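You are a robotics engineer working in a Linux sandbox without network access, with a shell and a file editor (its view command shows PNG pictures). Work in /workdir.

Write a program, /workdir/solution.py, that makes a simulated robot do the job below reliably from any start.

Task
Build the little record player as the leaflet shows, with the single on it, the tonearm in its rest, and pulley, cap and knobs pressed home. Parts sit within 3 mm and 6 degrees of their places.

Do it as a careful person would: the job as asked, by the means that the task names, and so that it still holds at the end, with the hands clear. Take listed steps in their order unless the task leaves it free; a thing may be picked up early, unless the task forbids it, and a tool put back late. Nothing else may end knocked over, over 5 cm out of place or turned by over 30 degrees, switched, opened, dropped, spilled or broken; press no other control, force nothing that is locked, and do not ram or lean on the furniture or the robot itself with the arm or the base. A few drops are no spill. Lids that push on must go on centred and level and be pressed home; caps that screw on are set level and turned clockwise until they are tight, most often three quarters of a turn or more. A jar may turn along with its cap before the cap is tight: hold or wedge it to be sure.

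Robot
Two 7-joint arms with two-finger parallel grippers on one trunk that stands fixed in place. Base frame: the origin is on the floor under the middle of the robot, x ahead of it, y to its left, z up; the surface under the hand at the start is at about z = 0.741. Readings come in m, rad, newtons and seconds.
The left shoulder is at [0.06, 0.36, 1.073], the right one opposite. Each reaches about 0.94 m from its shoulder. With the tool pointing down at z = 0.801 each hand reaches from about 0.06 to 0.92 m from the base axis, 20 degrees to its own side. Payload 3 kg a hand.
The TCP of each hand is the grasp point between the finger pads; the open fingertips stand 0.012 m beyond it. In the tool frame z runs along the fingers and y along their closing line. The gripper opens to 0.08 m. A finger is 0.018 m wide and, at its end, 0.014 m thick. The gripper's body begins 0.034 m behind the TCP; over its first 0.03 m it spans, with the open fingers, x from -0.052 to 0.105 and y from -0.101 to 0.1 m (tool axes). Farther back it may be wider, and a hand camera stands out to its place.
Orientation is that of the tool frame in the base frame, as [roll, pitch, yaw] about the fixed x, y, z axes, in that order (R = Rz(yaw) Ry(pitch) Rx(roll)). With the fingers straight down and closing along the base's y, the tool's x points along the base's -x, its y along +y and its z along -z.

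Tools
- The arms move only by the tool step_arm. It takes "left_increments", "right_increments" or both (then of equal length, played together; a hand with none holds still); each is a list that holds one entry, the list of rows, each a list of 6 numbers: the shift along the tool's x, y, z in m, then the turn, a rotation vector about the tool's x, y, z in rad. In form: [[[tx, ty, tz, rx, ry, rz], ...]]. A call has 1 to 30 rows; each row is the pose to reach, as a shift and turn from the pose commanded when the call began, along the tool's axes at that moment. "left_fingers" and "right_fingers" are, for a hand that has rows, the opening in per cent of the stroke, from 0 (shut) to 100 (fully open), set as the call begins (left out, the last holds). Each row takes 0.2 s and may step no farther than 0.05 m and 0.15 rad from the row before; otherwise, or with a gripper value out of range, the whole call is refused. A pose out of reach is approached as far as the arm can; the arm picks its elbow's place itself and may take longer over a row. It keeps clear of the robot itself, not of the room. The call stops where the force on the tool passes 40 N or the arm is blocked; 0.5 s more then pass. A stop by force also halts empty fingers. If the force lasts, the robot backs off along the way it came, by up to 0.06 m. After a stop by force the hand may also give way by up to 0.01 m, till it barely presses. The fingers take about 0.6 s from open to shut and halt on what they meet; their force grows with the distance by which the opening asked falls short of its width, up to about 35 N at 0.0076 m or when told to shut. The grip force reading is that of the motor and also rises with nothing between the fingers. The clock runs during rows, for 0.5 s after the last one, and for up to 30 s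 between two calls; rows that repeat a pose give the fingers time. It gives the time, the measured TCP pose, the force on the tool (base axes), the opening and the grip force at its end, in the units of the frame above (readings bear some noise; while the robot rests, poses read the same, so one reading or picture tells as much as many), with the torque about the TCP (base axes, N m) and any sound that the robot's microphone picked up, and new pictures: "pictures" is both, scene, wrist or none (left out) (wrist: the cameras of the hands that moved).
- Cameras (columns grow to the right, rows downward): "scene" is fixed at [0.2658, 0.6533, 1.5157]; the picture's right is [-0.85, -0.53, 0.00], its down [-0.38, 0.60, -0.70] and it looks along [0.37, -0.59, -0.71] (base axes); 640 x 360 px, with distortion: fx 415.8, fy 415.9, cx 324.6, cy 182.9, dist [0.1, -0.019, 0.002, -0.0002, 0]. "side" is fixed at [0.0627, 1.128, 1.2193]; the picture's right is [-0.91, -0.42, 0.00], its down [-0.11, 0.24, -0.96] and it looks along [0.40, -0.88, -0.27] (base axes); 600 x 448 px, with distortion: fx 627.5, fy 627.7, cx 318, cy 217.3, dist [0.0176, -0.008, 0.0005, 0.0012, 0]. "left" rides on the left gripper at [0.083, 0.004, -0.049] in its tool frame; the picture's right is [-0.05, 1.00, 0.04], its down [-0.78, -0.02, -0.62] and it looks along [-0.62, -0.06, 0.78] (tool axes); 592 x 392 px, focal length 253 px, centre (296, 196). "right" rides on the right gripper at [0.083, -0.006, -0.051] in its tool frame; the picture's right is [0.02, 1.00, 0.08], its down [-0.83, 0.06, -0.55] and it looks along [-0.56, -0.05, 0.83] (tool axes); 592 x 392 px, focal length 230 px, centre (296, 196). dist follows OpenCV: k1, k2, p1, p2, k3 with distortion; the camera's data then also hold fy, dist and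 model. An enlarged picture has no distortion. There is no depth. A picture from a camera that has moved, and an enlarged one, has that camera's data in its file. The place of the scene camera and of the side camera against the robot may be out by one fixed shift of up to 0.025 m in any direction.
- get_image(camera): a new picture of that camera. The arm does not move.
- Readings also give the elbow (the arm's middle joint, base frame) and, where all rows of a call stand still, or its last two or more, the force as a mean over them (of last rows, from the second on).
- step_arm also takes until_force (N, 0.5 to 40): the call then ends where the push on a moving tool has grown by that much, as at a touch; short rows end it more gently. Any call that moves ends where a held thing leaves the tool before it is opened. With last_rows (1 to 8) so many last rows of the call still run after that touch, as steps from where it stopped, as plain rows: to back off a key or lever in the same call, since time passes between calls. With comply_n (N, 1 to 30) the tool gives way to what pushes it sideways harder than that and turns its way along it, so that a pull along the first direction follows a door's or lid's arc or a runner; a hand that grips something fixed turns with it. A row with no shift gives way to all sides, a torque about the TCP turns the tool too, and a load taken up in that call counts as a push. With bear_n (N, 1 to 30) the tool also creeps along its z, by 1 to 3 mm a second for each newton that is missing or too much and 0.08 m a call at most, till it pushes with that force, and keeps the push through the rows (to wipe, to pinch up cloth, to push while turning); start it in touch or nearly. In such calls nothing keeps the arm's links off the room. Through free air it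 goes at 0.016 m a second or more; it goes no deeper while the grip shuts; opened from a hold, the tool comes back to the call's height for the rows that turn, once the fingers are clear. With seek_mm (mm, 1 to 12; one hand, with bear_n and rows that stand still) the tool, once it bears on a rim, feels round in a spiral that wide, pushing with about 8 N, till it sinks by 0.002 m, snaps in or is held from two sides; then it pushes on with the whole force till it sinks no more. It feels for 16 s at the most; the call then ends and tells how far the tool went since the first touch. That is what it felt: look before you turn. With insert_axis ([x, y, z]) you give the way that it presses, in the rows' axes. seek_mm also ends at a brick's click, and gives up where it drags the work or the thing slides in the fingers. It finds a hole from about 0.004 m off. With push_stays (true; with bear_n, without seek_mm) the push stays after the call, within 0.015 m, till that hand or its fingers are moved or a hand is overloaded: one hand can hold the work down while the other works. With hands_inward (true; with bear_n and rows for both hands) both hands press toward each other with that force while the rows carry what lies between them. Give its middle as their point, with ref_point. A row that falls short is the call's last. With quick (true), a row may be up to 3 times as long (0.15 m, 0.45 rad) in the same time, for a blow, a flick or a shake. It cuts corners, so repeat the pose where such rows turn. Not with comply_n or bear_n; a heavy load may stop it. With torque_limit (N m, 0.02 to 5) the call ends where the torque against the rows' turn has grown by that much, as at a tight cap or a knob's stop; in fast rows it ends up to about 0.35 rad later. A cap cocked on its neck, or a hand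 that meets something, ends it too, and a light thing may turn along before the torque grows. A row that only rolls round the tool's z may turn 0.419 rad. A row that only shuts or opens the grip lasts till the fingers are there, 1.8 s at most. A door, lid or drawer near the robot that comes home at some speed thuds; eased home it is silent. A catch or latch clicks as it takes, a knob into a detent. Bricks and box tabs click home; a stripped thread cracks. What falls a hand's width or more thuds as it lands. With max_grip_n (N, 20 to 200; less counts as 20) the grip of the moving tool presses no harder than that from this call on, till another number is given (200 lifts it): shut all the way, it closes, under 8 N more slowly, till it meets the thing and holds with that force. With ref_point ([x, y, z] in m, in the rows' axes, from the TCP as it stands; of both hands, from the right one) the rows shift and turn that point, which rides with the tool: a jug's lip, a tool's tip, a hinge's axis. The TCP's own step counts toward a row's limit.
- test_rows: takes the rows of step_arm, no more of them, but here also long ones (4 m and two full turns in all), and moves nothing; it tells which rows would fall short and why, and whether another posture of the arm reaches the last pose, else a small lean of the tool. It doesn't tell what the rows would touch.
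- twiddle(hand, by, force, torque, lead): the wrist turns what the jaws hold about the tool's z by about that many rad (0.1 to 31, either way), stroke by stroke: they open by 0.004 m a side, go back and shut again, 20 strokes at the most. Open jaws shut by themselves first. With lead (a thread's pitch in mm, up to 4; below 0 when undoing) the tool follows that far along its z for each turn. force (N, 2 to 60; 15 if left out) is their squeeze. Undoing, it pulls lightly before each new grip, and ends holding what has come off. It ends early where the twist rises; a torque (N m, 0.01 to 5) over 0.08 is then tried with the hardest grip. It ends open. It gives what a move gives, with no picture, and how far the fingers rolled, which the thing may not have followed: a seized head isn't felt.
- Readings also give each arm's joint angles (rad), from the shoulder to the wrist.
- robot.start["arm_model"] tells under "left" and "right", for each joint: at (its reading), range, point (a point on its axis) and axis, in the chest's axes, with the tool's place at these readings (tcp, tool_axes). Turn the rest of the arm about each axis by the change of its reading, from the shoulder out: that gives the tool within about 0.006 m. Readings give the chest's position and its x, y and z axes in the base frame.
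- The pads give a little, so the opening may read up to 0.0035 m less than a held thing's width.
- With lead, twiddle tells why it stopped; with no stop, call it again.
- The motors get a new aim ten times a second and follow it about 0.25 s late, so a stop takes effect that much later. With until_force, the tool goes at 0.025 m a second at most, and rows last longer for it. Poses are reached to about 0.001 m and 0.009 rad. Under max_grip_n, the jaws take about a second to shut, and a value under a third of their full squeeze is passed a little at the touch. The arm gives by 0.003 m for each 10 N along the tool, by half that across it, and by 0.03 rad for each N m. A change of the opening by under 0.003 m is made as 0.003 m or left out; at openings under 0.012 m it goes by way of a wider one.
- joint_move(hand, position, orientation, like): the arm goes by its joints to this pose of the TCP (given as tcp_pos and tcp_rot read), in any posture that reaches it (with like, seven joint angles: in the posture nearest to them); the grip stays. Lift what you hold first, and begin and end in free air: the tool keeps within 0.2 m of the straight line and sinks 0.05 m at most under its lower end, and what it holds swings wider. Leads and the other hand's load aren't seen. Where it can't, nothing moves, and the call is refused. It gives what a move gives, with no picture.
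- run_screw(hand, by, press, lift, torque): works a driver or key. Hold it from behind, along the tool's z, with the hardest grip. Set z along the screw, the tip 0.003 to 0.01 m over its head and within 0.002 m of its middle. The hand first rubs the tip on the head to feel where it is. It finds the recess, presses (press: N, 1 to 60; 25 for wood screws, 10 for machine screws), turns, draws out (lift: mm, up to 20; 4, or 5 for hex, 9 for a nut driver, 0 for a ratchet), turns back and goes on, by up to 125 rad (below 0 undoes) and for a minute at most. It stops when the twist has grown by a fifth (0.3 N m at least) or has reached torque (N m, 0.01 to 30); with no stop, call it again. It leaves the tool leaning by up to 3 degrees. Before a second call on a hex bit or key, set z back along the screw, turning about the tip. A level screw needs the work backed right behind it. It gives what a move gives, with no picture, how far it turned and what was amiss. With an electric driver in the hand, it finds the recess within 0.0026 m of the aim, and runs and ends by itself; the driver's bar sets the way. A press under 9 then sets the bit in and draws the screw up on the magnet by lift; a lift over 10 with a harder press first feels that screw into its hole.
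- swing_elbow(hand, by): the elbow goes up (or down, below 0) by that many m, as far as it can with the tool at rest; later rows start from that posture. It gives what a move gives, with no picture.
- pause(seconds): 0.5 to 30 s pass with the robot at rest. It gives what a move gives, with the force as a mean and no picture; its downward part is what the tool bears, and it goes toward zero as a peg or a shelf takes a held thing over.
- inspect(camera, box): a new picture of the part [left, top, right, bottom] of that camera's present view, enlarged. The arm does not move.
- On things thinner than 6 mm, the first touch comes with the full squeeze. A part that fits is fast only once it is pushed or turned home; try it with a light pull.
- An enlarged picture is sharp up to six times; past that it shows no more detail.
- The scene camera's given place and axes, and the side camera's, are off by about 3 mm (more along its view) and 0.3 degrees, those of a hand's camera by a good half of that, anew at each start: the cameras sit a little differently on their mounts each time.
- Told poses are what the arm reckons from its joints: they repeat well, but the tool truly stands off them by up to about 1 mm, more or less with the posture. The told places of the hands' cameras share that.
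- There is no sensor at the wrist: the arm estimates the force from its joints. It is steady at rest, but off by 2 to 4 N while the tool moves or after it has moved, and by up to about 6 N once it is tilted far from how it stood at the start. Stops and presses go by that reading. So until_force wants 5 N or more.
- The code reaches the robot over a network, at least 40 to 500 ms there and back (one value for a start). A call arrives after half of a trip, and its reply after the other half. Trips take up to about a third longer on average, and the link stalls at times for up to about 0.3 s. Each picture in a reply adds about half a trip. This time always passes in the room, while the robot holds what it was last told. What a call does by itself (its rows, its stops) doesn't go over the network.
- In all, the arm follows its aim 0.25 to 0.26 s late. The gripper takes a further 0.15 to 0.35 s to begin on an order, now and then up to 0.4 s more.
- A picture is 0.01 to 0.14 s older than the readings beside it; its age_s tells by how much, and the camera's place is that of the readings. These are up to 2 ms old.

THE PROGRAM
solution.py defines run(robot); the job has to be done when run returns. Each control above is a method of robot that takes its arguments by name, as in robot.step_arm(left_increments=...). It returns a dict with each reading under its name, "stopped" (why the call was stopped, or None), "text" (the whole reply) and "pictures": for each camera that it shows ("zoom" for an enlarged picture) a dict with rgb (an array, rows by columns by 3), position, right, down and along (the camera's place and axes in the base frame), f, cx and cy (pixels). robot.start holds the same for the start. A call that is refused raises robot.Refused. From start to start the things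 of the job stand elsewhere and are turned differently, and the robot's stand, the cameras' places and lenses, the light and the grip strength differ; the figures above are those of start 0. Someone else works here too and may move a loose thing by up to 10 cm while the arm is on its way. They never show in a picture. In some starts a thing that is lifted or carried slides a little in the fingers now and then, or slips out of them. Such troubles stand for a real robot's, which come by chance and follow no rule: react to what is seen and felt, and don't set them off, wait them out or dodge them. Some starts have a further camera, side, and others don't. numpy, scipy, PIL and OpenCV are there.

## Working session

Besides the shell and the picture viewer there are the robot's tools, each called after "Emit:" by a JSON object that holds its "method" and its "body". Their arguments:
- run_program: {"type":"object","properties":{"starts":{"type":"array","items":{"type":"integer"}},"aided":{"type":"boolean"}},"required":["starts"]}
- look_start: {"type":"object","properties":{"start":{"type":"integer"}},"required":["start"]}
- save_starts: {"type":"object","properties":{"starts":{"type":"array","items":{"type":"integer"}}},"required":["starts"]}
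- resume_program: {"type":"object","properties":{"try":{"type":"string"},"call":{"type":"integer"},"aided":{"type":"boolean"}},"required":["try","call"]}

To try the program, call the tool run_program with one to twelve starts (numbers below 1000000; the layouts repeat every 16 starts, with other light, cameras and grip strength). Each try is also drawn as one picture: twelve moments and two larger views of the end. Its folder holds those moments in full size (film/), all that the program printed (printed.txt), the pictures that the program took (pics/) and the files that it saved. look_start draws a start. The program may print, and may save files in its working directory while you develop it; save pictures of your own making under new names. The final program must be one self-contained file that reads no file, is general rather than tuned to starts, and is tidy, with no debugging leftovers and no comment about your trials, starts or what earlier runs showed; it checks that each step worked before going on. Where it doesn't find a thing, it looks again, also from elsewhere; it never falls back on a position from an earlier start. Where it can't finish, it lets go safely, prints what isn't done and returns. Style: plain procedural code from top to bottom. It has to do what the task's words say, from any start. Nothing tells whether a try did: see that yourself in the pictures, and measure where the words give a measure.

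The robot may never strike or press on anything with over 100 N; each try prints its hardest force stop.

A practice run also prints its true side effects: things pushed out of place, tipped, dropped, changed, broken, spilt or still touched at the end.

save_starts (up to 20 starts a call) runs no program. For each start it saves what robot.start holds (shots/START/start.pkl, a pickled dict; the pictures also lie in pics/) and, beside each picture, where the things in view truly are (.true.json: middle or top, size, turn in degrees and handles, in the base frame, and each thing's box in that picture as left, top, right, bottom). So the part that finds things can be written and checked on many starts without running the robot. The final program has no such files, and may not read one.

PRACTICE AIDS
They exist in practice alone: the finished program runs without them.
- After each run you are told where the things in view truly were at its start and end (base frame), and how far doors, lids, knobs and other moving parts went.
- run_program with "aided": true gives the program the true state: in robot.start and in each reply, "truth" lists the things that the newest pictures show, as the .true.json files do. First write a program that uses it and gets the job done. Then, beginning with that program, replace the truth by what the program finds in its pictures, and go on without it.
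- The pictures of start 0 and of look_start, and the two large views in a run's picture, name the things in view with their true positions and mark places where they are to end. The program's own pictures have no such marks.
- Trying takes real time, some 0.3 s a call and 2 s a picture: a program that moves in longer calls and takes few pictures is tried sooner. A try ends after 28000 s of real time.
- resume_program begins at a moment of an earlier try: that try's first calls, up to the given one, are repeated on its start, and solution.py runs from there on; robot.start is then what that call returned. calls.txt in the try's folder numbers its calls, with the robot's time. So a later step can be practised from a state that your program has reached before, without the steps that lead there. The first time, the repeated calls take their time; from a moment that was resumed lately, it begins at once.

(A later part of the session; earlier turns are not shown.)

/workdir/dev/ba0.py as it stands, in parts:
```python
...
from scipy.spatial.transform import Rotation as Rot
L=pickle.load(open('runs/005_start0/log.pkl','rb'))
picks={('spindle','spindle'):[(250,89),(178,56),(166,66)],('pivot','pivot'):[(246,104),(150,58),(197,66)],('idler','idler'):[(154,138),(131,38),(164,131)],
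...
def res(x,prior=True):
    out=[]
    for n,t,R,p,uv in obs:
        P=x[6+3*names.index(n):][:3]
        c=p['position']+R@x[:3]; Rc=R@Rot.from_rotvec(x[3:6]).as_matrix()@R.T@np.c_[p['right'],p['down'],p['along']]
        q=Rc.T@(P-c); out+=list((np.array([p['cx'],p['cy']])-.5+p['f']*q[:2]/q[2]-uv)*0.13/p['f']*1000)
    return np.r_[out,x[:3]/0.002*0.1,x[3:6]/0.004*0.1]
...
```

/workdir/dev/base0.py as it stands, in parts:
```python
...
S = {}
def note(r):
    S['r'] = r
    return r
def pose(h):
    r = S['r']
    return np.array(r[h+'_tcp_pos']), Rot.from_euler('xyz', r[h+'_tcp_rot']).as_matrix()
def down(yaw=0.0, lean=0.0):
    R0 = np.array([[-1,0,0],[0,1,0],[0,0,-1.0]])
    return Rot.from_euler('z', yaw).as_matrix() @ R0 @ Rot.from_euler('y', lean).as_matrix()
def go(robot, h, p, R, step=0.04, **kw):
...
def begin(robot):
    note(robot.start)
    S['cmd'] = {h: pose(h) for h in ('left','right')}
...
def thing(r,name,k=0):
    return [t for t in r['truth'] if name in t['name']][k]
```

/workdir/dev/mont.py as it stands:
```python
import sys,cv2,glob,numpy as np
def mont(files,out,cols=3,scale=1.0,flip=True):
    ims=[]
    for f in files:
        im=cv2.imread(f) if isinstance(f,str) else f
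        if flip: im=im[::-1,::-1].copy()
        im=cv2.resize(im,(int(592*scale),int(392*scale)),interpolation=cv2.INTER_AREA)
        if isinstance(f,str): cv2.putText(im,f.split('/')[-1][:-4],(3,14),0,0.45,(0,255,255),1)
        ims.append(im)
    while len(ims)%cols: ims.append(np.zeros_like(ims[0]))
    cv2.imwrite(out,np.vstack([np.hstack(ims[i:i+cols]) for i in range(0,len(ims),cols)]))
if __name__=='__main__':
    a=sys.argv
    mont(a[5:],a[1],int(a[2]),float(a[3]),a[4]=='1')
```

```bash
cd /workdir && mkdir -p src && cat > dev/v0.py <<'EOF'
import numpy as np, cv2
from scipy.spatial.transform import Rotation

UP = np.array([0.0, 0.0, 1.0])
W = {'scale': 0.00096}

def unit(v):
    v = np.asarray(v, float)
    return v / (np.linalg.norm(v, axis=-1, keepdims=True) + 1e-12)
def turn(vector):
    return Rotation.from_rotvec(vector).as_matrix()
def yawed(a):
    return turn(UP * a)

def lathe(outline, at=(0, 0), bore=()):
    items = []
    for kind, points in (('cone', outline), ('hole', bore)):
        items += [('circle', (*at, z), r) for r, z in points]
        items += [(kind, (*at, z0), (*at, z1), r0, r1) for (r0, z0), (r1, z1) in zip(points, points[1:]) if z1 > z0]
    return items
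def polygon(points):
    return [('line', a, b) for a, b in zip(points, points[1:] + points[:1])]
def block(low, high):
    corners = lambda z: [(low[0], low[1], z), (high[0], low[1], z), (high[0], high[1], z), (low[0], high[1], z)]
    return [('box', low, high)] + polygon(corners(low[2])) + polygon(corners(high[2])) + [('line', a, b) for a, b in zip(corners(low[2]), corners(high[2]))]

def along(a, b, gap):
    a, b = np.asarray(a, float), np.asarray(b, float)
    n = int(np.clip(round(np.linalg.norm(b - a) / gap), 1, 40))
    return a + np.outer((np.arange(n) + 0.5) / n, b - a), np.tile(unit(b - a), (n, 1))

def shape(items, gap=1.5):
    points, tangents, ids = [], [], []
    for k, (kind, *data) in enumerate(items):
        if kind == 'circle':
            n = int(np.clip(6.3 * data[1] / gap, 8, 72))
            a = (np.arange(n) + 0.3) * 2 * np.pi / n
            p, t = data[0] + data[1] * np.c_[np.cos(a), np.sin(a), 0 * a], np.c_[-np.sin(a), np.cos(a), 0 * a]
        elif kind == 'line':
            p, t = along(*data, gap)
        else:
            continue
        points.append(p); tangents.append(t); ids += [k] * len(p)
    solids = [(kind, *[np.asarray(d, float) for d in data], k) for k, (kind, *data) in enumerate(items) if kind in ('cone', 'hole', 'box')]
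    return {'points': np.vstack(points), 'tangents': np.vstack(tangents), 'solids': solids, 'gap': gap, 'ids': np.array(ids), 'items': items}

def within(solids, q, grow=0.0):
    solid, hollow = np.zeros(q.shape[:-1], bool), np.zeros(q.shape[:-1], bool)
    for kind, a, b, *radii in solids:
        if kind == 'box':
            solid |= ((q > a - grow) & (q < b + grow)).all(-1)
            continue
        length = np.linalg.norm(b - a)
        d = q - a
        h = d @ ((b - a) / length)
        r2 = np.einsum('...i,...i', d, d) - h * h
        limit = radii[0] + (radii[1] - radii[0]) * np.clip(h / length, 0, 1)
        if kind == 'cone':
            solid |= (h > -max(grow, 0)) & (h < length + max(grow, 0)) & (r2 < (limit + grow) ** 2)
        else:
            hollow |= (h > -0.01) & (h < length + 0.01) & (r2 < (limit - grow) ** 2)
    return solid & ~hollow

STEPS = np.array([0.4, 0.9, 1.6, 2.6, 4, 6, 8.5, 11.5, 15, 19, 24, 30, 38, 48])
def edges(model, eye):
    points, tangents, ids = [model['points']], [model['tangents']], [model['ids']]
    for kind, a, b, *radii in model['solids']:
        length = np.linalg.norm(b - a)
        if kind != 'cone' or length < 1.4:
            continue
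        axis = (b - a) / length
        h = (eye - a) @ axis
        out = eye - a - h * axis
        c = (radii[0] + (radii[1] - radii[0]) * h / length) / (np.linalg.norm(out) + 1e-9)
        if abs(c) < 0.9:
            out = unit(out)
            for side in (-1, 1):
                d = c * out + side * np.sqrt(1 - c * c) * np.cross(axis, out)
                p, t = along(a + radii[0] * d, b + radii[1] * d, model['gap'])
                points.append(p); tangents.append(t); ids.append([radii[2]] * len(p))
    points, tangents = np.vstack(points), np.vstack(tangents)
    rays = unit(eye - points)
    seen = ~within(model['solids'], points[:, None] + rays[:, None] * STEPS[:, None], -0.06).any(1)
    seen &= np.abs((rays * tangents).sum(1)) < 0.97
    return points[seen], tangents[seen], np.concatenate(ids)[seen]

def project(view, points):
    q = (points - view['eye']) @ view['axes']
    return view['centre'] + view['f'] * q[..., :2] / np.maximum(q[..., 2:], 1e-4)

def blurred(view, sigma):
    if sigma not in view['blurs']:
        view['blurs'][sigma] = cv2.GaussianBlur(np.sqrt(view['rgb'].astype(np.float32) + 12) * 20, (0, 0), sigma)
    return view['blurs'][sigma]

def sample(image, uv):
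    flat = uv.reshape(-1, uv.shape[-2], 2).astype(np.float32)
    return cv2.remap(image, flat, None, cv2.INTER_LINEAR, borderMode=cv2.BORDER_REPLICATE).reshape(uv.shape[:-1] + image.shape[2:])

def match(view, model, place, axes, scale, reach):
    """For each visible edge point, the picture's edge nearest to it within reach (m)."""
    p, t, ids = edges(model, axes.T @ (view['eye'] - place) / scale)
    world = place + scale * p @ axes.T
    uv = project(view, world)
    keep = (uv > 4).all(1) & (uv < np.array(view['rgb'].shape[1::-1]) - 5).all(1)
    if keep.sum() < 4:
        return None
    p, t, world, uv, ids = p[keep], t[keep], world[keep], uv[keep], ids[keep]
    way = unit(project(view, world + 1e-4 * t @ axes.T) - uv)
    normal = way[:, ::-1] * [-1, 1]
    pixel = (world - view['eye']) @ view['axes'][:, 2] / view['f']
    width = max(reach / np.median(pixel), 2.0)
    step = max(0.5, width / 12)
    sigma = 0.8 if step < 0.9 else 1.5 if step < 1.8 else 3.0
    offsets = np.arange(-np.ceil(width / step) - 2, np.ceil(width / step) + 2.1) * step
    spots = uv[:, None, None] + offsets[:, None] * normal[:, None, None] + (np.array([-1.8, 0, 1.8]) * sigma)[:, None, None] * way[:, None, None]
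    profile = sample(blurred(view, sigma), spots).mean(1)
    slope = np.linalg.norm(profile[:, 2:] - profile[:, :-2], axis=2) / (2 * step) * np.hypot(sigma, 0.7)
    before, here, after = slope[:, :-2], slope[:, 1:-1], slope[:, 2:]
    strength = here ** 2 / (here ** 2 + 5.0 ** 2) * (here / (here.max(1, keepdims=True) + 1e-6)) ** 0.5
    merit = strength * (here >= before) * (here > after) * np.exp(-1.5 * (offsets[2:-2] / width) ** 2)
    i, k = np.arange(len(p)), merit.argmax(1)
    shift = offsets[2:-2][k] + step * np.clip(0.5 * (after - before)[i, k] / (2 * here - before - after + 1e-6)[i, k], -1, 1)
    return {'p': p, 'uv': uv + shift[:, None] * normal, 'normal': normal, 'pixel': pixel, 'weight': strength[i, k] * (merit[i, k] > 0), 'width': width, 'shift': shift, 'ids': ids, 'from': uv}

def fit(model, views, place, axes, reaches, prior=(0.01, 0.01, 0.01, 0.2, 0.2, 0.2, 1e-6), scale=None):
    scale = scale or W['scale']
    x = np.zeros(7); prior = np.array(prior)
    posed = lambda x: (place + x[:3], turn(x[3:6]) @ axes, scale * (1 + x[6]))
    for reach in reaches:
        found = [(v, m) for v in views for m in [match(v, model, *posed(x), reach)] if m]
        if not found: break
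        def errors(x):
            c, r, s = posed(x)
            return np.concatenate([((project(v, c + s * m['p'] @ r.T) - m['uv']) * m['normal']).sum(1) / (0.3 * m['width']) for v, m in found])
        weight = np.concatenate([m['weight'] for v, m in found])
        e = errors(x)
        jac = np.stack([(errors(x + 1e-6 * d) - e) / 1e-6 for d in np.eye(7)], 1)
        dx = np.zeros(7)
        for _ in range(6):
            w = 0.2 * weight / (1 + (e + jac @ dx) ** 2) ** (1 if _ < 2 else 2)
            dx = -np.linalg.solve(jac.T * w @ jac + np.diag(prior ** -2.0), jac.T @ (w * e) + x / prior ** 2)
        x = x + dx
    return (*posed(x), found)

def mkview(pic, tcp=None, tool=None, fix=np.zeros(6)):
    ax = np.c_[pic['right'], pic['down'], pic['along']]
    u, _, vt = np.linalg.svd(ax); ax = u @ vt
    return {'rgb': pic['rgb'], 'eye': pic['position'] + tool @ fix[:3], 'axes': turn(tool @ fix[3:]) @ ax, 'f': pic['f'], 'centre': np.array([pic['cx'], pic['cy']]) - 0.5, 'blurs': {}, 'tcp': tcp, 'tool': tool}

def draw(view, m, z=1):
    im = cv2.resize(view['rgb'][..., ::-1].copy(), None, fx=z, fy=z, interpolation=cv2.INTER_CUBIC)
    for a, b, w in zip(m['from'], m['uv'], m['weight']):
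        cv2.circle(im, tuple((((a + .5) * z - .5) * 16).astype(int)), 14, (0, 255, 0) if w > 0.3 and np.linalg.norm(a - b) < 1 else (0, 0, 255), -1, cv2.LINE_AA, 4)
    return im

def pin(at, r, h, collar=None, tip=1.4):
    base = [(collar[0], 0), (collar[0], collar[1]), (r, collar[1])] if collar else [(r, 0)]
    return lathe(base + [(r, h - tip), (r - tip, h)], at)
def rect(x0, y0, x1, y1, z): return polygon([(x0, y0, z), (x1, y0, z), (x1, y1, z), (x0, y1, z)])
def spun(items, a):
    r = yawed(a); return [(k, r @ np.array(p, float), r @ np.array(q, float)) for k, p, q in items]
EOF
cat > dev/m0.py <<'EOF'
from v0 import *
M = {
 'ring': shape(lathe([(11.4, -4), (12, -3.4), (12, 3.4), (11.4, 4)], bore=[(3.9, -4), (3.9, 2.9), (5, 4)])),
 'idler': shape(lathe([(14.5, -5), (15, -4.5), (15, 4.5), (14.5, 5)], bore=[(2.9, -5), (2.9, 3.8), (4.1, 5)]) + [('circle', (0, 0, 5), 10.5)]),
 'adaptor': shape(lathe([(18.5, -6.5), (18.5, 3.5), (15.4, 6.5)], bore=[(3.9, -6.5), (3.9, 6.5)])),
 'weight': shape(lathe([(8.5, -7), (9, -6.5), (9, 6.5), (8.5, 7)], bore=[(2.85, -7), (2.85, 6), (3.85, 7)])),
 'pillar': shape(lathe([(10.5, -15), (11, -14.5), (11, 14.5), (10.5, 15)], bore=[(3.4, -15), (3.4, 14), (4.4, 15)])),
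 'knob': shape(lathe([(10.8, -8), (10.8, 7), (10, 8)]) + [('circle', (0, 0, 8.3), 7.8)]),
 'cap': shape(lathe([(8, -8), (8, 5), (5, 8)]) + [('circle', (0, 0, 3), 8)]),
 'pulley': shape(lathe([(6.3, -9.5), (7, -8.8), (7, 8.8), (6.3, 9.5)], bore=[(3.2, -9.5), (2.1, -8.5), (2.1, 2.5)]) + [('circle', (0, 0, 2.5), 7)]),
 'rest': shape([('box', (-9, -6, -20), (9, 6, 13)), ('box', (-9, -6, 13), (-5.5, 6, 19)), ('box', (5.5, -6, 13), (9, 6, 19))]
    + [e for prof in [[(-9, -20), (9, -20), (9, 20), (7, 20), (4.5, 16), (4.5, 13), (-4.5, 13), (-4.5, 16), (-7, 20), (-9, 20)]] for e in polygon([(x, -6, z) for x, z in prof]) + polygon([(x, 6, z) for x, z in prof]) + [('line', (x, -6, z), (x, 6, z)) for x, z in prof]]),
 'single': shape(lathe([(87.5, -1), (87.5, 1)], bore=[(19.1, -1), (19.1, 1)]) + [('circle', (0, 0, 1), 44)], 3),
 'platter': shape(lathe([(85, -8), (85, 8)], bore=[(78, -8), (78, 8)])[:-1][:2] + [('circle', (0, 0, -8), 78), ('circle', (0, 0, 8), 78)] + lathe([(13, -8), (13, 8)], bore=[(3.9, -8), (3.9, 8)]) + [e for k in range(3) for e in spun(rect(13, -5, 78, 5, -2)[::2], k * 2.0944)], 3),
 'plinth': shape(rect(-140, -105, 140, 105, 0) + [('circle', (-40, 0, 0), 26)] + pin((-40, 0), 3.5, 39, tip=1.9) + pin((106, 66), 3, 53, tip=1.2) + pin((32, 72), 2.5, 21, (6, 8), 1) + pin((54.6, 74.7), 2, 14, (4.5, 3), 0.9)
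    + pin((52, -86), 3, 13, (5.5, 2), 1.2) + pin((-120, -86), 3, 13, (5.5, 2), 1.2) + block((93.5, -33.5, 0), (118.5, -14.5, 9)) + rect(96.5, -30.5, 115.5, -17.5, 9), 1.5),
 'tonearm': shape(lathe([(9.5, -7), (9.5, 7)], bore=[(3.4, -7), (3.4, 7)]) + lathe([(9, -3), (9, 3), (2.5, 3), (2.5, 14), (1.5, 15)], (0, 33)) + [('cone', (0, -127, 0), (0, -9.5, 0), 3, 3), ('cone', (0, 9.5, 0), (0, 24, 0), 3, 3)] + block((-7.5, -155, -1), (7.5, -127, 3)) + rect(7.5, -146.5, 19.5, -142.5, 3)[:3]),
}
NAMES={'record player plinth':'plinth','idler wheel':'idler','white bearing ring':'ring','spoked platter':'platter','yellow single adaptor':'adaptor','vinyl single':'single','arm pillar':'pillar','red arm rest':'rest','tonearm':'tonearm','brass counterweight':'weight','motor pulley':'pulley','steel pivot cap':'cap','cream knob':'knob','record player leaflet':'leaflet','record player project board':'board'}
EOF
cat > dev/meas1.py <<'EOF'
import pickle,sys
from m0 import *
from mont import mont
L=pickle.load(open('runs/005_start0/log.pkl','rb'))
W['scale']=0.000941
def report(model,recs):
    # recs: list of (view,m,place,axes,scale): solve per-edge offsets
    for k,it in enumerate(model['items']):
        A=[];b=[];w=[]
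        for v,m,c,R,s in recs:
            i=m['ids']==k
            if not i.any(): continue
            p=m['p'][i]; f=lambda q:(project(v,c+s*q@R.T)*m['normal'][i]).sum(1)
            if it[0]=='line': D=[np.eye(3)[j]+0*p for j in range(3)]
            else:
                ax=UP if it[0]=='circle' else unit(np.subtract(it[2],it[1]))
                rad=p-np.array(it[1]); rad=unit(rad-np.outer(rad@ax,ax)); D=[np.eye(3)[j]+0*p for j in range(3)]+[rad]
            A.append(np.stack([(f(p+0.01*d)-f(p))/0.01 for d in D],1)); b.append((m['uv'][i]*m['normal'][i]).sum(1)-f(p)); w.append(m['weight'][i])
        if not A: continue
        A=np.vstack(A);b=np.concatenate(b);w=np.concatenate(w); x=np.zeros(A.shape[1])
        for _ in range(15):
            ww=w/(1+((b-A@x)/0.7)**2); x=np.linalg.solve(A.T*ww@A+np.eye(len(x))*8,A.T@(ww*b))
        if len(b)>15: print(k,it[0],*[np.round(z,1).tolist() for z in it[1:]],'n',len(b),'good %.2f'%((w*(abs(b-A@x)<1)).mean()),x.round(2))
if __name__=='__main__':
  ims=[]
  for name,tags,c,R in(('plinth',('spindle','pivot','idler','socket','tone','volume'),np.array([0.6243,-0.0427,0.794]),yawed(np.radians(-89.8))),('tonearm',('head','tail'),np.array([0.4759,-0.0618,0.7715]),yawed(np.radians(-179.8)))):
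    V=[mkview(l[3],*l[2],np.r_[-0.00015,-0.00043,-0.00028,0,-0.0009,0.0005]) for l in L if l[0] in tags]
    c,R,s,f=fit(M[name],V,c,R,[0.0012,0.001,0.0006],(.01,.01,.01,.02,.02,.02,.01 if name=='plinth' else 1e-6)); print(c,Rotation.from_matrix(R).as_euler('xyz',degrees=True),s)
    recs=[]
    for v in V:
        c1,R1,s1,f=fit(M[name],[v],c,R,[0.0008,0.0008],(.0001,.0001,.0001,1e-5,1e-5,1e-5,1e-6),s); m=match(v,M[name],c1,R1,s1,0.0008); recs.append((v,m,c1,R1,s1))
    report(M[name],recs); ims+=[draw(r[0],r[1]) for r in (recs[:5] if name=='plinth' else recs[0:1]+recs[2:5])]
  mont(ims,'view/m.png',3,0.9)
EOF
python3 dev/meas1.py
```

```text
[ 0.6242298  -0.04263261  0.79433075] [  0.14797638  -0.1331737  -89.97900456] 0.0009384998244512626
0 line [-140, -105, 0] [140, -105, 0] n 61 good 0.49 [-0.    0.13  0.16]
1 line [140, -105, 0] [140, 105, 0] n 65 good 0.90 [ 0.46  0.   -0.54]
2 line [140, 105, 0] [-140, 105, 0] n 79 good 0.89 [ 0.    0.03 -0.12]
3 line [-140, 105, 0] [-140, -105, 0] n 36 good 0.95 [-0.09 -0.    0.09]
4 circle [-40, 0, 0] 26 n 207 good 0.38 [-0.09  0.04 -0.31 -0.97]
5 circle [-40, 0, 0] 3.5 n 23 good 0.91 [ 0.01  0.12 -0.1   0.01]
6 circle [-40.0, 0.0, 37.1] 3.5 n 38 good 0.86 [0.22 0.25 0.46 0.04]
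7 circle [-40, 0, 39] 1.6 n 24 good 0.84 [ 0.28  0.29  0.62 -0.05]
8 cone [-40, 0, 0] [-40.0, 0.0, 37.1] 3.5 3.5 n 150 good 0.92 [0.1  0.13 0.   0.03]
10 circle [106, 66, 0] 3 n 27 good 0.68 [-0.35 -0.18 -0.12  0.05]
11 circle [106.0, 66.0, 51.8] 3 n 39 good 0.56 [-0.2  -0.16  0.08 -0.03]
12 circle [106, 66, 53] 1.8 n 30 good 0.54 [-0.19 -0.06  0.17 -0.01]
13 cone [106, 66, 0] [106.0, 66.0, 51.8] 3 3 n 214 good 0.84 [-0.13 -0.16  0.   -0.06]
15 circle [32, 72, 0] 6 n 63 good 0.62 [-0.08 -0.03 -0.47 -0.07]
16 circle [32, 72, 8] 6 n 99 good 0.65 [-0.1  -0.01 -0.22 -0.12]
17 circle [32, 72, 8] 2.5 n 29 good 0.64 [-0.11  0.01  0.17 -0.05]
18 circle [32, 72, 20] 2.5 n 33 good 0.64 [-0.01 -0.01  0.06 -0.  ]
19 circle [32, 72, 21] 1.5 n 24 good 0.67 [0.03 0.04 0.11 0.  ]
20 cone [32, 72, 0] [32, 72, 8] 6 6 n 45 good 0.65 [-0.05 -0.07 -0.   -0.1 ]
21 cone [32, 72, 8] [32, 72, 20] 2.5 2.5 n 69 good 0.79 [ 0.03 -0.04  0.   -0.05]
23 circle [54.6, 74.7, 0.0] 4.5 n 48 good 0.35 [ 0.09  0.07 -0.41  0.27]
24 circle [54.6, 74.7, 3.0] 4.5 n 76 good 0.44 [ 0.08  0.24 -0.01  0.21]
25 circle [54.6, 74.7, 3.0] 2 n 21 good 0.41 [ 0.11  0.29  0.07 -0.06]
26 circle [54.6, 74.7, 13.1] 2 n 39 good 0.59 [ 0.15  0.3   0.08 -0.01]
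27 circle [54.6, 74.7, 14.0] 1.1 n 40 good 0.63 [0.18 0.32 0.06 0.07]
28 cone [54.6, 74.7, 0.0] [54.6, 74.7, 3.0] 4.5 4.5 n 20 good 0.40 [0.1  0.24 0.   0.07]
29 cone [54.6, 74.7, 3.0] [54.6, 74.7, 13.1] 2 2 n 70 good 0.55 [ 0.12  0.26 -0.   -0.04]
31 circle [52, -86, 0] 5.5 n 37 good 0.42 [-0.02  0.12 -0.2  -0.23]
32 circle [52, -86, 2] 5.5 n 56 good 0.59 [0.39 0.01 0.39 0.27]
33 circle [52, -86, 2] 3 n 20 good 0.40 [ 0.1  -0.04  0.12 -0.29]
34 circle [52.0, -86.0, 11.8] 3 n 36 good 0.75 [ 0.53  0.07 -0.38 -0.07]
35 circle [52, -86, 13] 1.8 n 24 good 0.77 [ 0.57  0.06 -0.27 -0.06]
37 cone [52, -86, 2] [52.0, -86.0, 11.8] 3 3 n 42 good 0.65 [ 0.62  0.04 -0.   -0.06]
39 circle [-120, -86, 0] 5.5 n 36 good 0.50 [-0.17 -0.15 -0.37  0.14]
40 circle [-120, -86, 2] 5.5 n 56 good 0.61 [-0.16 -0.18  0.23  0.31]
41 circle [-120, -86, 2] 3 n 20 good 0.78 [-0.21 -0.12  0.47 -0.22]
42 circle [-120.0, -86.0, 11.8] 3 n 36 good 0.87 [-0.14 -0.26 -0.33 -0.04]
43 circle [-120, -86, 13] 1.8 n 24 good 0.90 [-0.15 -0.26 -0.25 -0.04]
45 cone [-120, -86, 2] [-120.0, -86.0, 11.8] 3 3 n 42 good 0.87 [-0.19 -0.3  -0.   -0.03]
48 line [93.5, -33.5, 0.0] [118.5, -33.5, 0.0] n 53 good 0.57 [ 0.   -0.39 -0.34]
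52 line [93.5, -33.5, 9.0] [118.5, -33.5, 9.0] n 51 good 0.43 [ 0.   -0.48 -0.18]
53 line [118.5, -33.5, 9.0] [118.5, -14.5, 9.0] n 39 good 0.22 [-0.28 -0.   -1.19]
54 line [118.5, -14.5, 9.0] [93.5, -14.5, 9.0] n 51 good 0.03 [-0.    0.02  0.01]
55 line [93.5, -14.5, 9.0] [93.5, -33.5, 9.0] n 39 good 0.48 [ 0.24 -0.   -1.1 ]
56 line [93.5, -33.5, 0.0] [93.5, -33.5, 9.0] n 18 good 0.86 [ 0.29 -0.45  0.  ]
57 line [118.5, -33.5, 0.0] [118.5, -33.5, 9.0] n 18 good 0.57 [-0.34 -0.28  0.  ]
60 line [96.5, -30.5, 9.0] [115.5, -30.5, 9.0] n 39 good 0.08 [ 0.   -0.33  0.13]
61 line [115.5, -30.5, 9.0] [115.5, -17.5, 9.0] n 27 good 0.52 [-0.03 -0.    0.8 ]
62 line [115.5, -17.5, 9.0] [96.5, -17.5, 9.0] n 39 good 0.33 [ 0.   -0.04  0.11]
63 line [96.5, -17.5, 9.0] [96.5, -30.5, 9.0] n 27 good 0.37 [ 0.06 -0.    0.34]
[ 0.47607672 -0.06181388  0.77108643] [-2.76190844e-01 -2.21310956e-02 -1.79799543e+02] 0.0009409999999922241
0 circle [0, 0, -7] 9.5 n 51 good 0.65 [0.09 0.11 0.47 0.21]
1 circle [0, 0, 7] 9.5 n 117 good 0.67 [-0.04  0.02  0.04  0.07]
2 cone [0, 0, -7] [0, 0, 7] 9.5 9.5 n 49 good 0.45 [-0.01 -0.12  0.    0.14]
4 circle [0, 0, 7] 3.4 n 42 good 0.90 [ 0.11  0.02  0.03 -0.04]
6 circle [0, 33, -3] 9 n 51 good 0.35 [ 0.43 -0.15 -0.23  0.24]
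7 circle [0, 33, 3] 9 n 102 good 0.68 [ 0.17 -0.33  0.31  0.61]
8 circle [0, 33, 3] 2.5 n 18 good 0.70 [-0.01 -0.19  0.06 -0.14]
9 circle [0, 33, 14] 2.5 n 30 good 0.81 [ 0.15 -0.31  0.17 -0.05]
10 circle [0, 33, 15] 1.5 n 24 good 0.88 [ 0.24 -0.32  0.29 -0.02]
11 cone [0, 33, -3] [0, 33, 3] 9 9 n 20 good 0.42 [ 0.2  -0.13 -0.    0.29]
12 cone [0, 33, 3] [0, 33, 14] 2.5 2.5 n 42 good 0.63 [ 0.09 -0.28  0.   -0.06]
14 cone [0, -127, 0] [0.0, -9.5, 0.0] 3 3 n 134 good 0.43 [-0.04  0.   -0.38  0.21]
15 cone [0.0, 9.5, 0.0] [0, 24, 0] 3 3 n 54 good 0.54 [ 0.06 -0.    0.12  0.45]
18 line [7.5, -155.0, -1.0] [7.5, -127.0, -1.0] n 57 good 0.81 [ 0.34 -0.    0.86]
21 line [-7.5, -155.0, 3.0] [7.5, -155.0, 3.0] n 30 good 0.72 [ 0.    0.04 -0.05]
22 line [7.5, -155.0, 3.0] [7.5, -127.0, 3.0] n 57 good 0.66 [-0.03  0.   -0.04]
23 line [7.5, -127.0, 3.0] [-7.5, -127.0, 3.0] n 30 good 0.60 [-0.   -0.1   0.01]
24 line [-7.5, -127.0, 3.0] [-7.5, -155.0, 3.0] n 57 good 0.78 [-0.11 -0.   -0.14]
29 line [7.5, -146.5, 3.0] [19.5, -146.5, 3.0] n 24 good 0.92 [0.   0.17 0.04]
31 line [19.5, -142.5, 3.0] [7.5, -142.5, 3.0] n 24 good 0.67 [-0.   -0.12  0.06]
```

View /workdir/view/m.png

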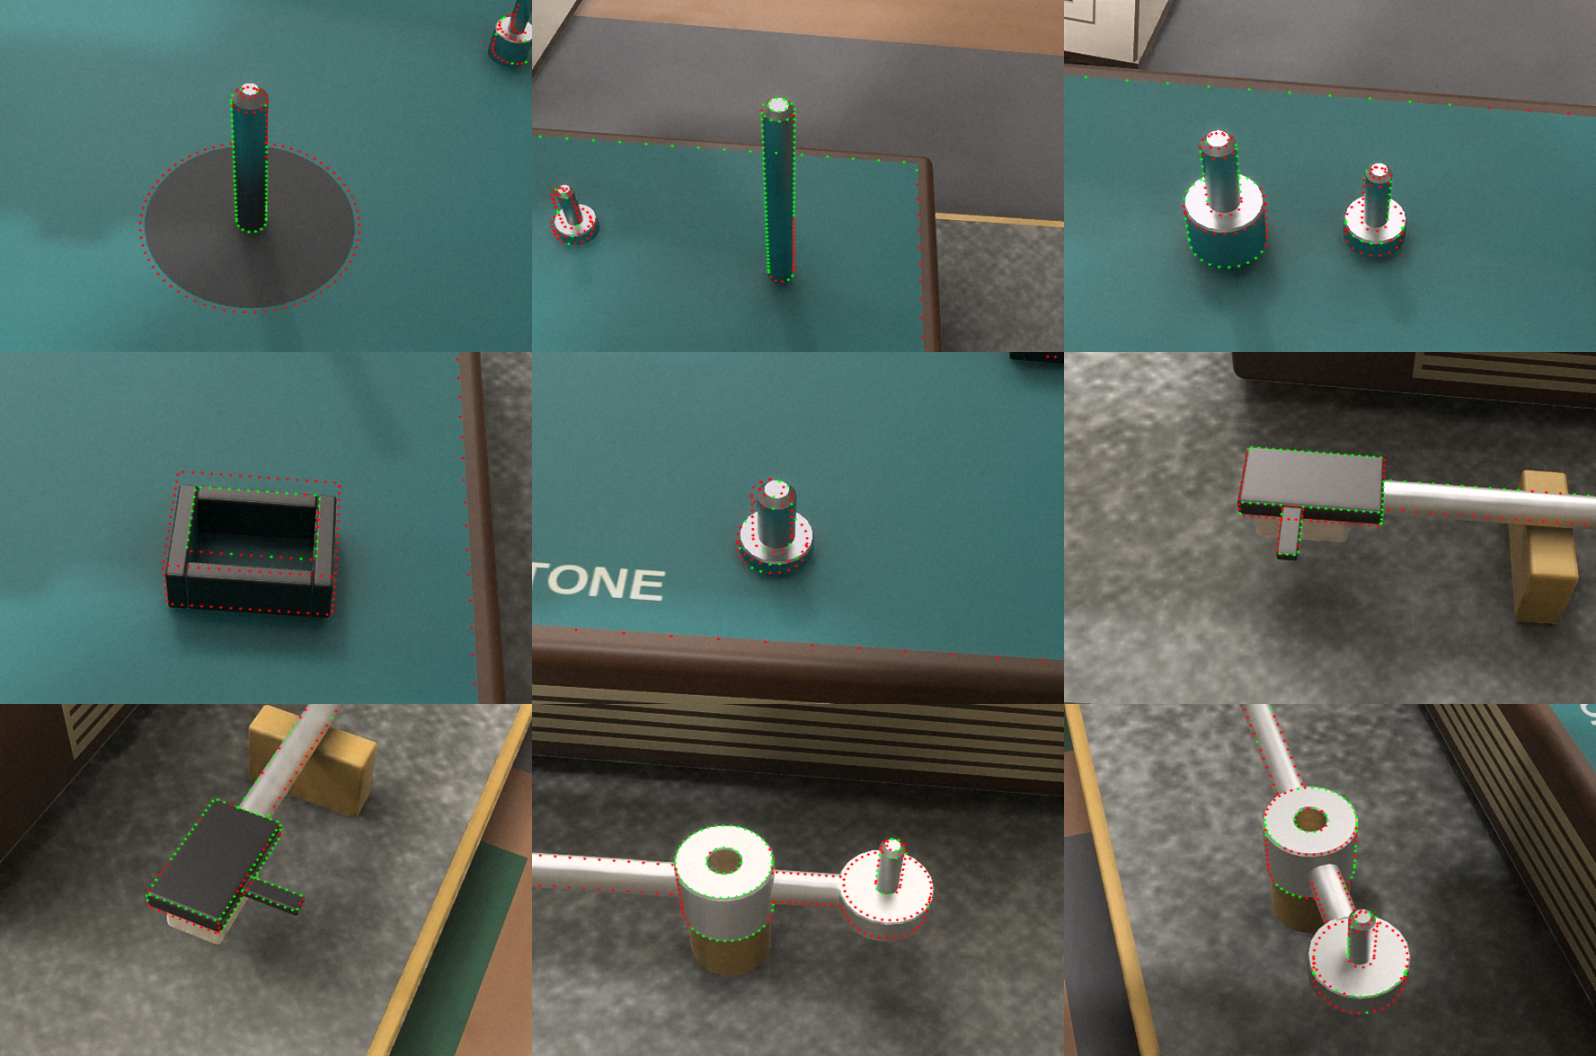

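```bash
cd /workdir && python3 -c "
import pickle,cv2,numpy as np
L=pickle.load(open('runs/005_start0/log.pkl','rb'))
a=cv2.resize(L[-1][3]['rgb'][...,::-1],None,fx=2,fy=2,interpolation=cv2.INTER_CUBIC)
T,L2=pickle.load(open('runs/007_start97/log.pkl','rb'))
b=cv2.resize([l for l in L2 if l[0]=='pads'][1][3]['rgb'][...,::-1],None,fx=2,fy=2,interpolation=cv2.INTER_CUBIC)
im=(np.vstack([a,b])/255.)**0.7*255
cv2.imwrite('view/m.png',im)
"
```

```text
[ WARN:0@0.104] global loadsave.cpp:1063 imwrite_ Unsupported depth image for selected encoder is fallbacked to CV_8U.
```

View /workdir/view/m.png

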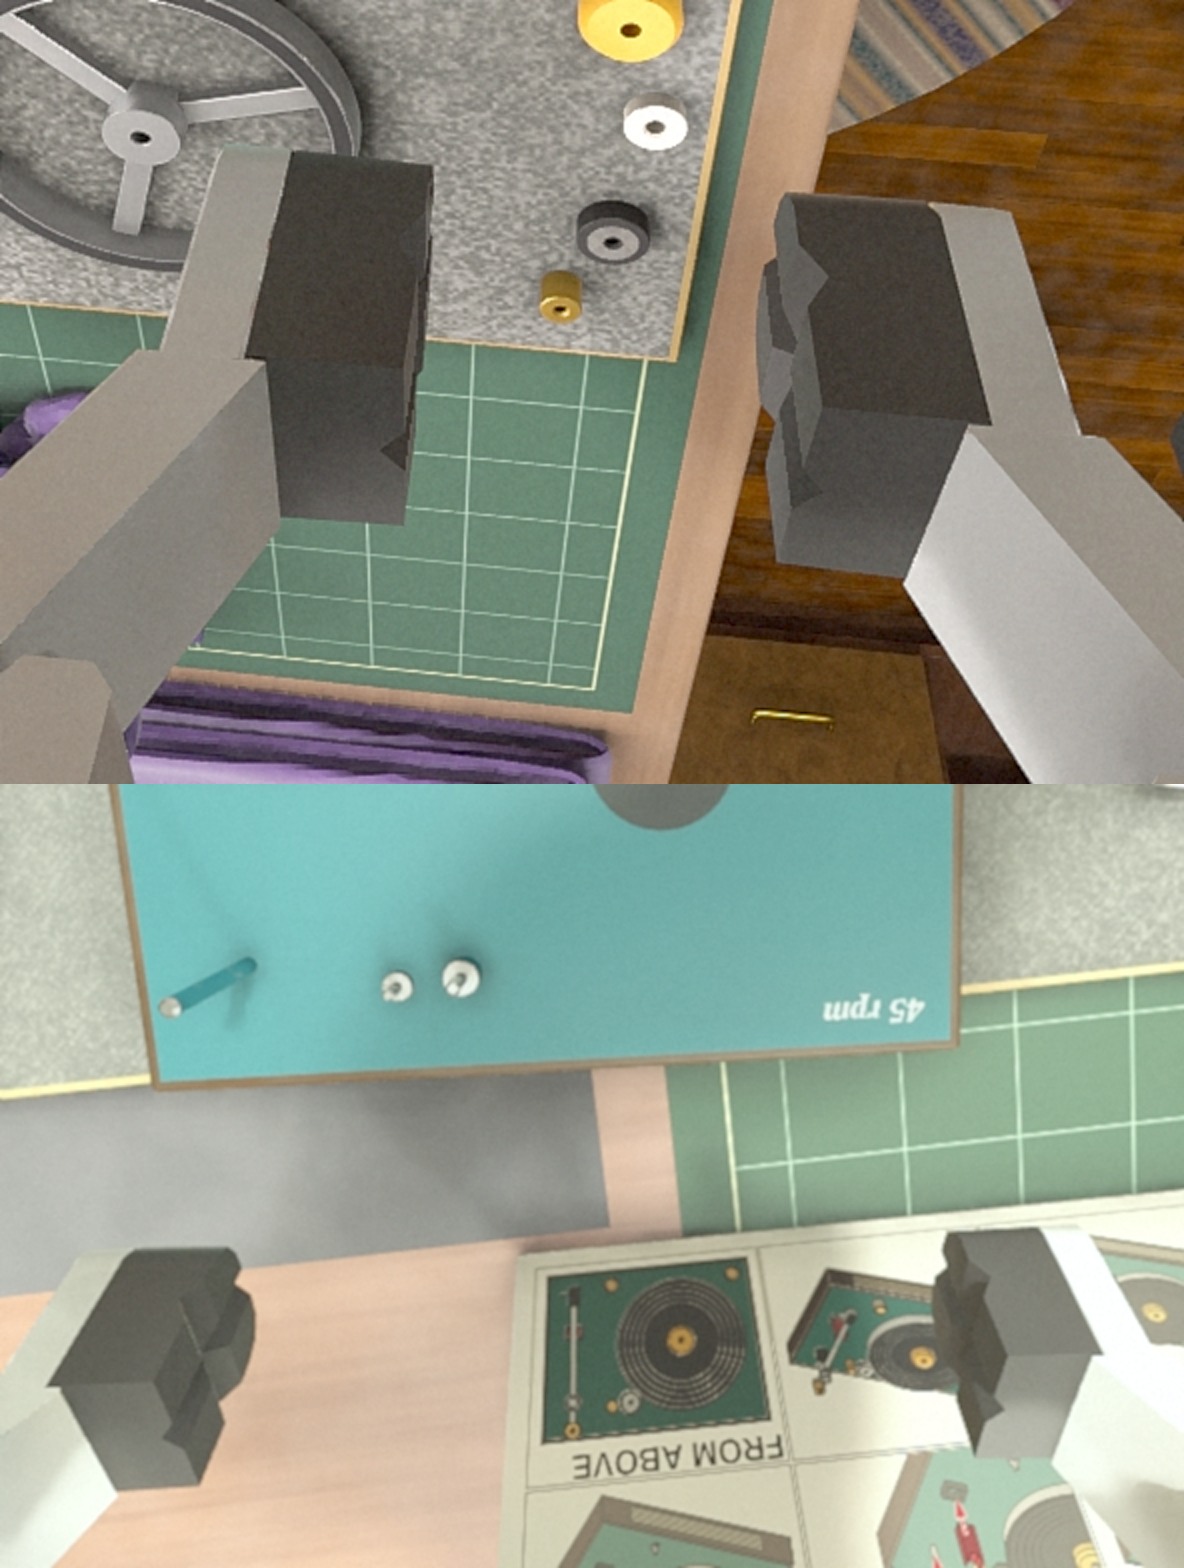

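```bash
cd /workdir && cat > dev/data.py <<'EOF'
import pickle,glob
def load(s):
    return pickle.load(open(glob.glob(f'/workdir/runs/00[67]_start{s}/log.pkl')[0],'rb'))
EOF
python3 -c "
import sys
sys.path.insert(0,'dev')
from mont import mont
from data import load
ims=[]
for s,n,ks in((107,'tonearm',(0,1)),(110,'tonearm',(0,1)),(111,'tonearm',(0,1)),(100,'tonearm',(0,)),(97,'tonearm',(0,)),(98,'bearing',(0,1)),(106,'idler',(0,1)),(110,'knob',(0,1)),(99,'pillar',(1,)),(111,'pulley',(0,)),(111,'pulley',(1,)),(105,'pulley',(0,)),(103,'pulley',(0,)),(107,'idler',(0,))):
    T,L=load(s); v=[l for l in L if n in l[0]]
    ims+=[v[k][3]['rgb'][...,::-1] for k in ks]
mont(ims,'view/m.png',4,0.75)
"
```

```text
(no output)
```

View /workdir/view/m.png

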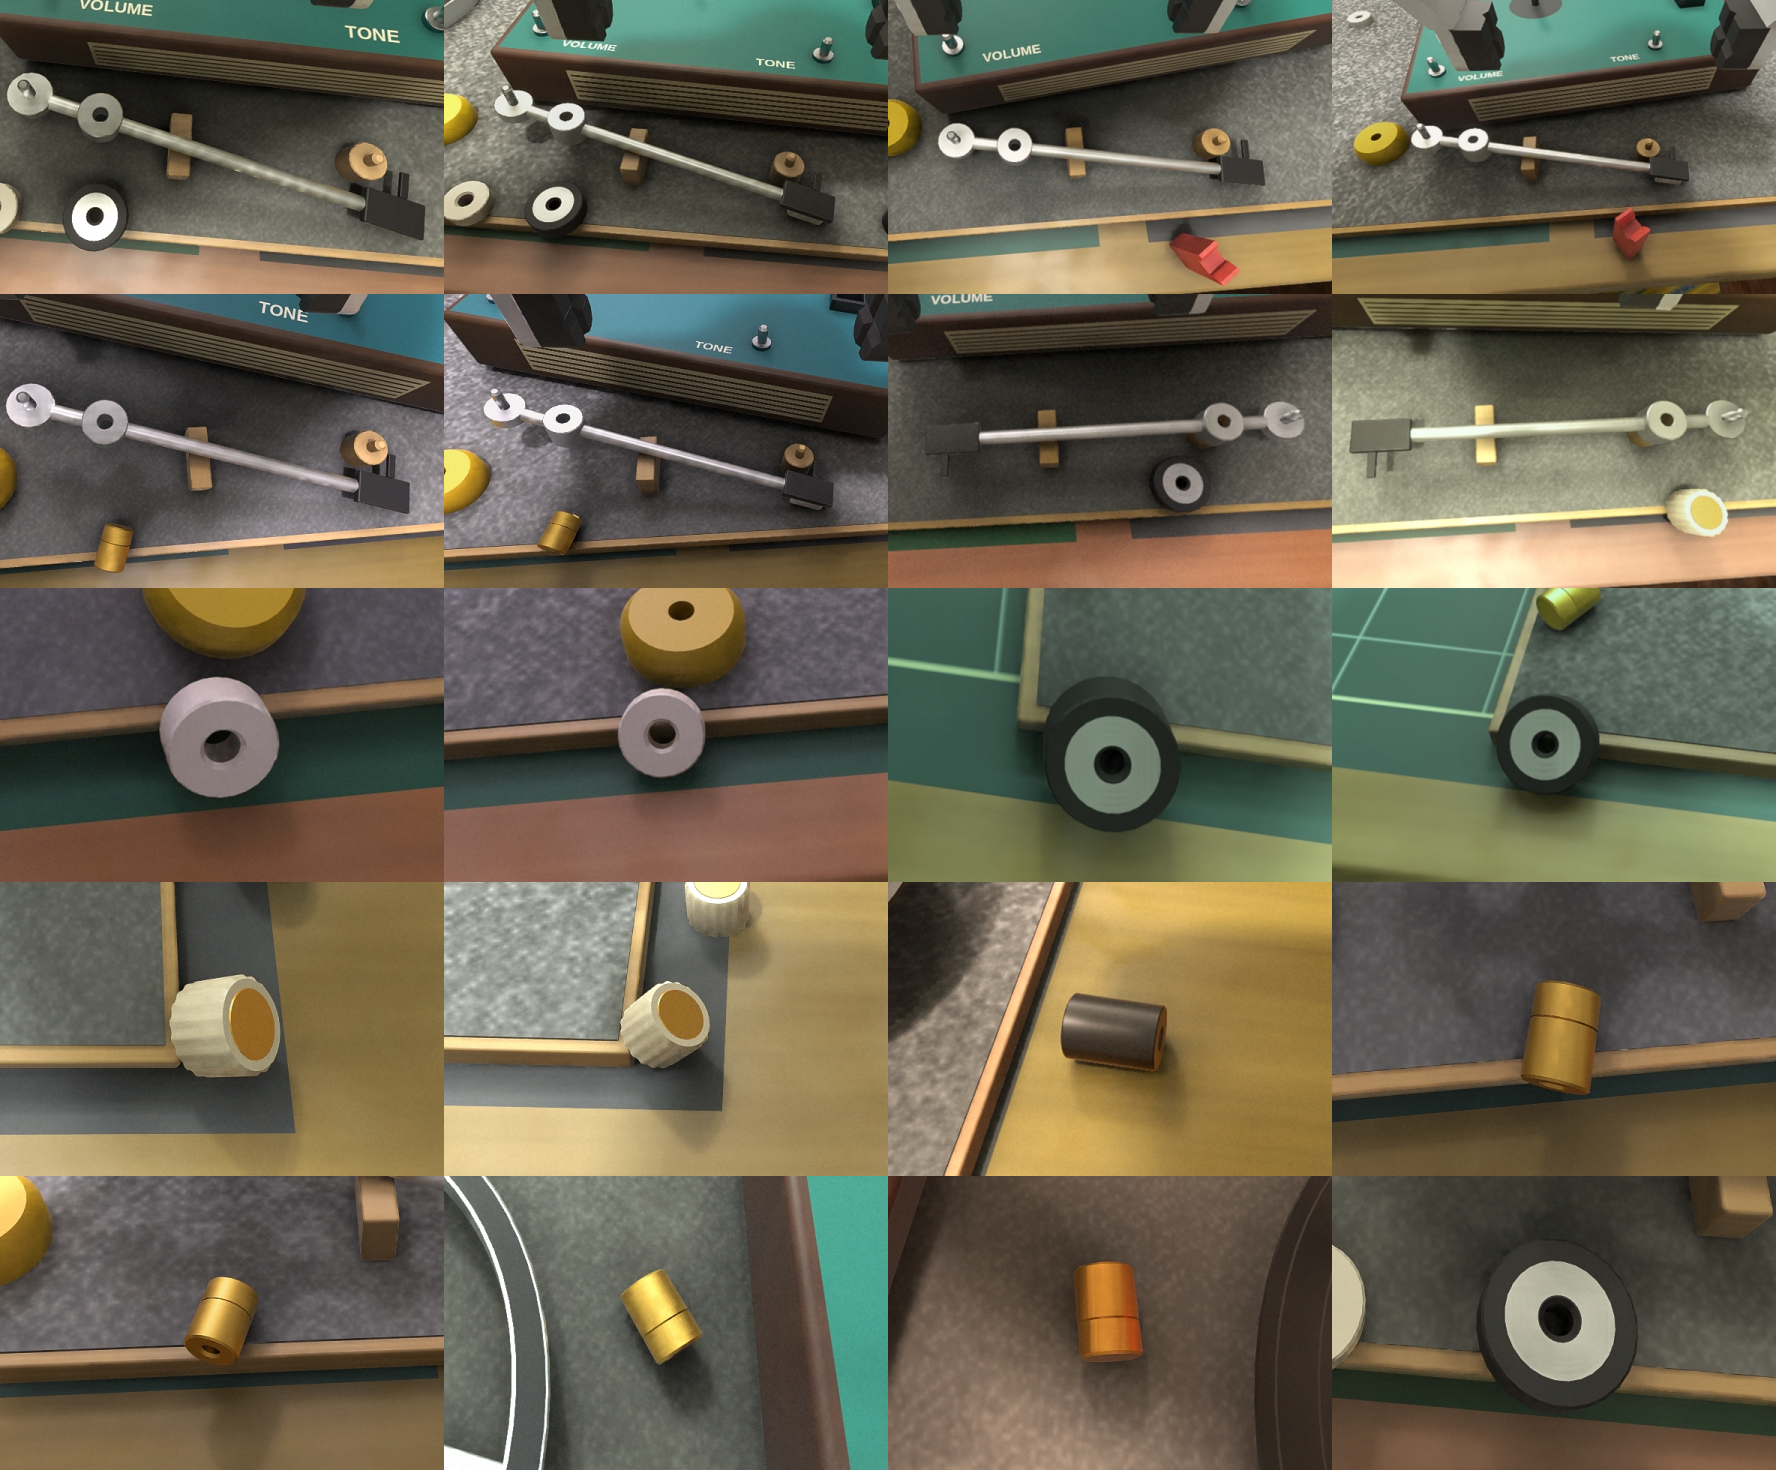

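```bash
cd /workdir && cat dev/base0.py > solution.py; cat >> solution.py <<'EOF'
def short(r,h):
    ex=[l for l in r['text'].split('\n') if not l.startswith(('left_','right_','chest','clock')) and 'joints allow' not in l]
    return f"{h} t={r['clock']} {r[h+'_tcp_pos']} F{r[h+'_wrist_force']} w={r[h+'_gripper_width']} g={r[h+'_finger_force']} {ex}"
def both(robot,dl,dr,n,**kw):
    a={}
    for h,d in(('left',dl),('right',dr)):
        R=pose(h)[1]; a[h+'_increments']=[[list(np.r_[R.T@np.array(d)*(0.5-0.5*np.cos(np.pi*(i+1)/n)),0,0,0]) for i in range(n)]]
    r=note(robot.step_arm(**a,**kw)); print(short(r,'left')); print('   ',r['right_tcp_pos'],r['right_wrist_force'], thing(r,'vinyl') if 'pictures' in kw else '')
    S['cmd']={h:pose(h) for h in('left','right')}
    return r
def run(robot):
    begin(robot)
    pl=thing(robot.start,'plinth'); z0=pl['foot_top_z'][0]; s=pl['size'][0]/0.29
    go(robot,'left',[0.45,0.3,1.05],down(0)); go(robot,'right',[0.45,-0.55,1.05],down(0))
    sg=thing(robot.start,'vinyl'); c=np.array(sg['centre'])
    az=np.arctan2(c[1]-0.36,c[0]-0.06); u=np.array([np.cos(az),np.sin(az),0])
    lean=0.5 if np.hypot(c[1]-0.36,c[0]-0.06)>0.9 else 0.2
    RL=down(az-np.pi,lean); RR=down(az+np.pi,-0.15)
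    d=np.sqrt((0.0875*s)**2-0.03**2)
    pL=c-u*d-RL@[0.00875,0,0.004]; pR=c+u*d-RR@[-0.00875,0,0.004]
    go(robot,'left',[0.5,0.1,1.0],down(az-1.5)); go(robot,'right',pR+u*0.008+[0,0,0.12],down(1.0),fingers=75)
    print(short(go(robot,'right',pR+u*0.008+[0,0,0.1],RR),'right'))
    print(short(go(robot,'left',pL-u*0.008+[0,0,0.1],RL,fingers=75),'left'),pL-u*0.008,S['r']['left_joint angles'])
    print(robot.test_rows(left_increments=[[[0,0,-0.05,0,0,0],[0.3,0,0,0,0,0],[0,0,0,0,0,2.0]]])['text'])
    print(robot.test_rows(left_increments=[[[0,0,-0.05,0,0,0]]]))
    both(robot,pL-u*0.008-pose('left')[0],pR+u*0.008-pose('right')[0],10)
    both(robot,pL-pose('left')[0],pR-pose('right')[0],4,pictures='both')
    both(robot,u*0.001,-u*0.001,2)
    both(robot,u*0.001,-u*0.001,2)
    both(robot,u*0.0005,-u*0.0005,2)
    both(robot,[0,0,0.09],[0,0,0.09],15,pictures='both')
    t=np.array(pl['centre'])+Rot.from_euler('z',pl['yaw'],degrees=True).apply([-0.04*s,0,0])-c; t[2]=0
    both(robot,t/2,t/2,20)
    both(robot,t/2,t/2,20,pictures='both')
    both(robot,[0,0,-0.06],[0,0,-0.06],10,pictures='both')
    both(robot,-u*0.01,u*0.01,4,pictures='scene')
    both(robot,[0,0,0.1],[0,0,0.1],5)
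EOF
```

```text
(no output)
```

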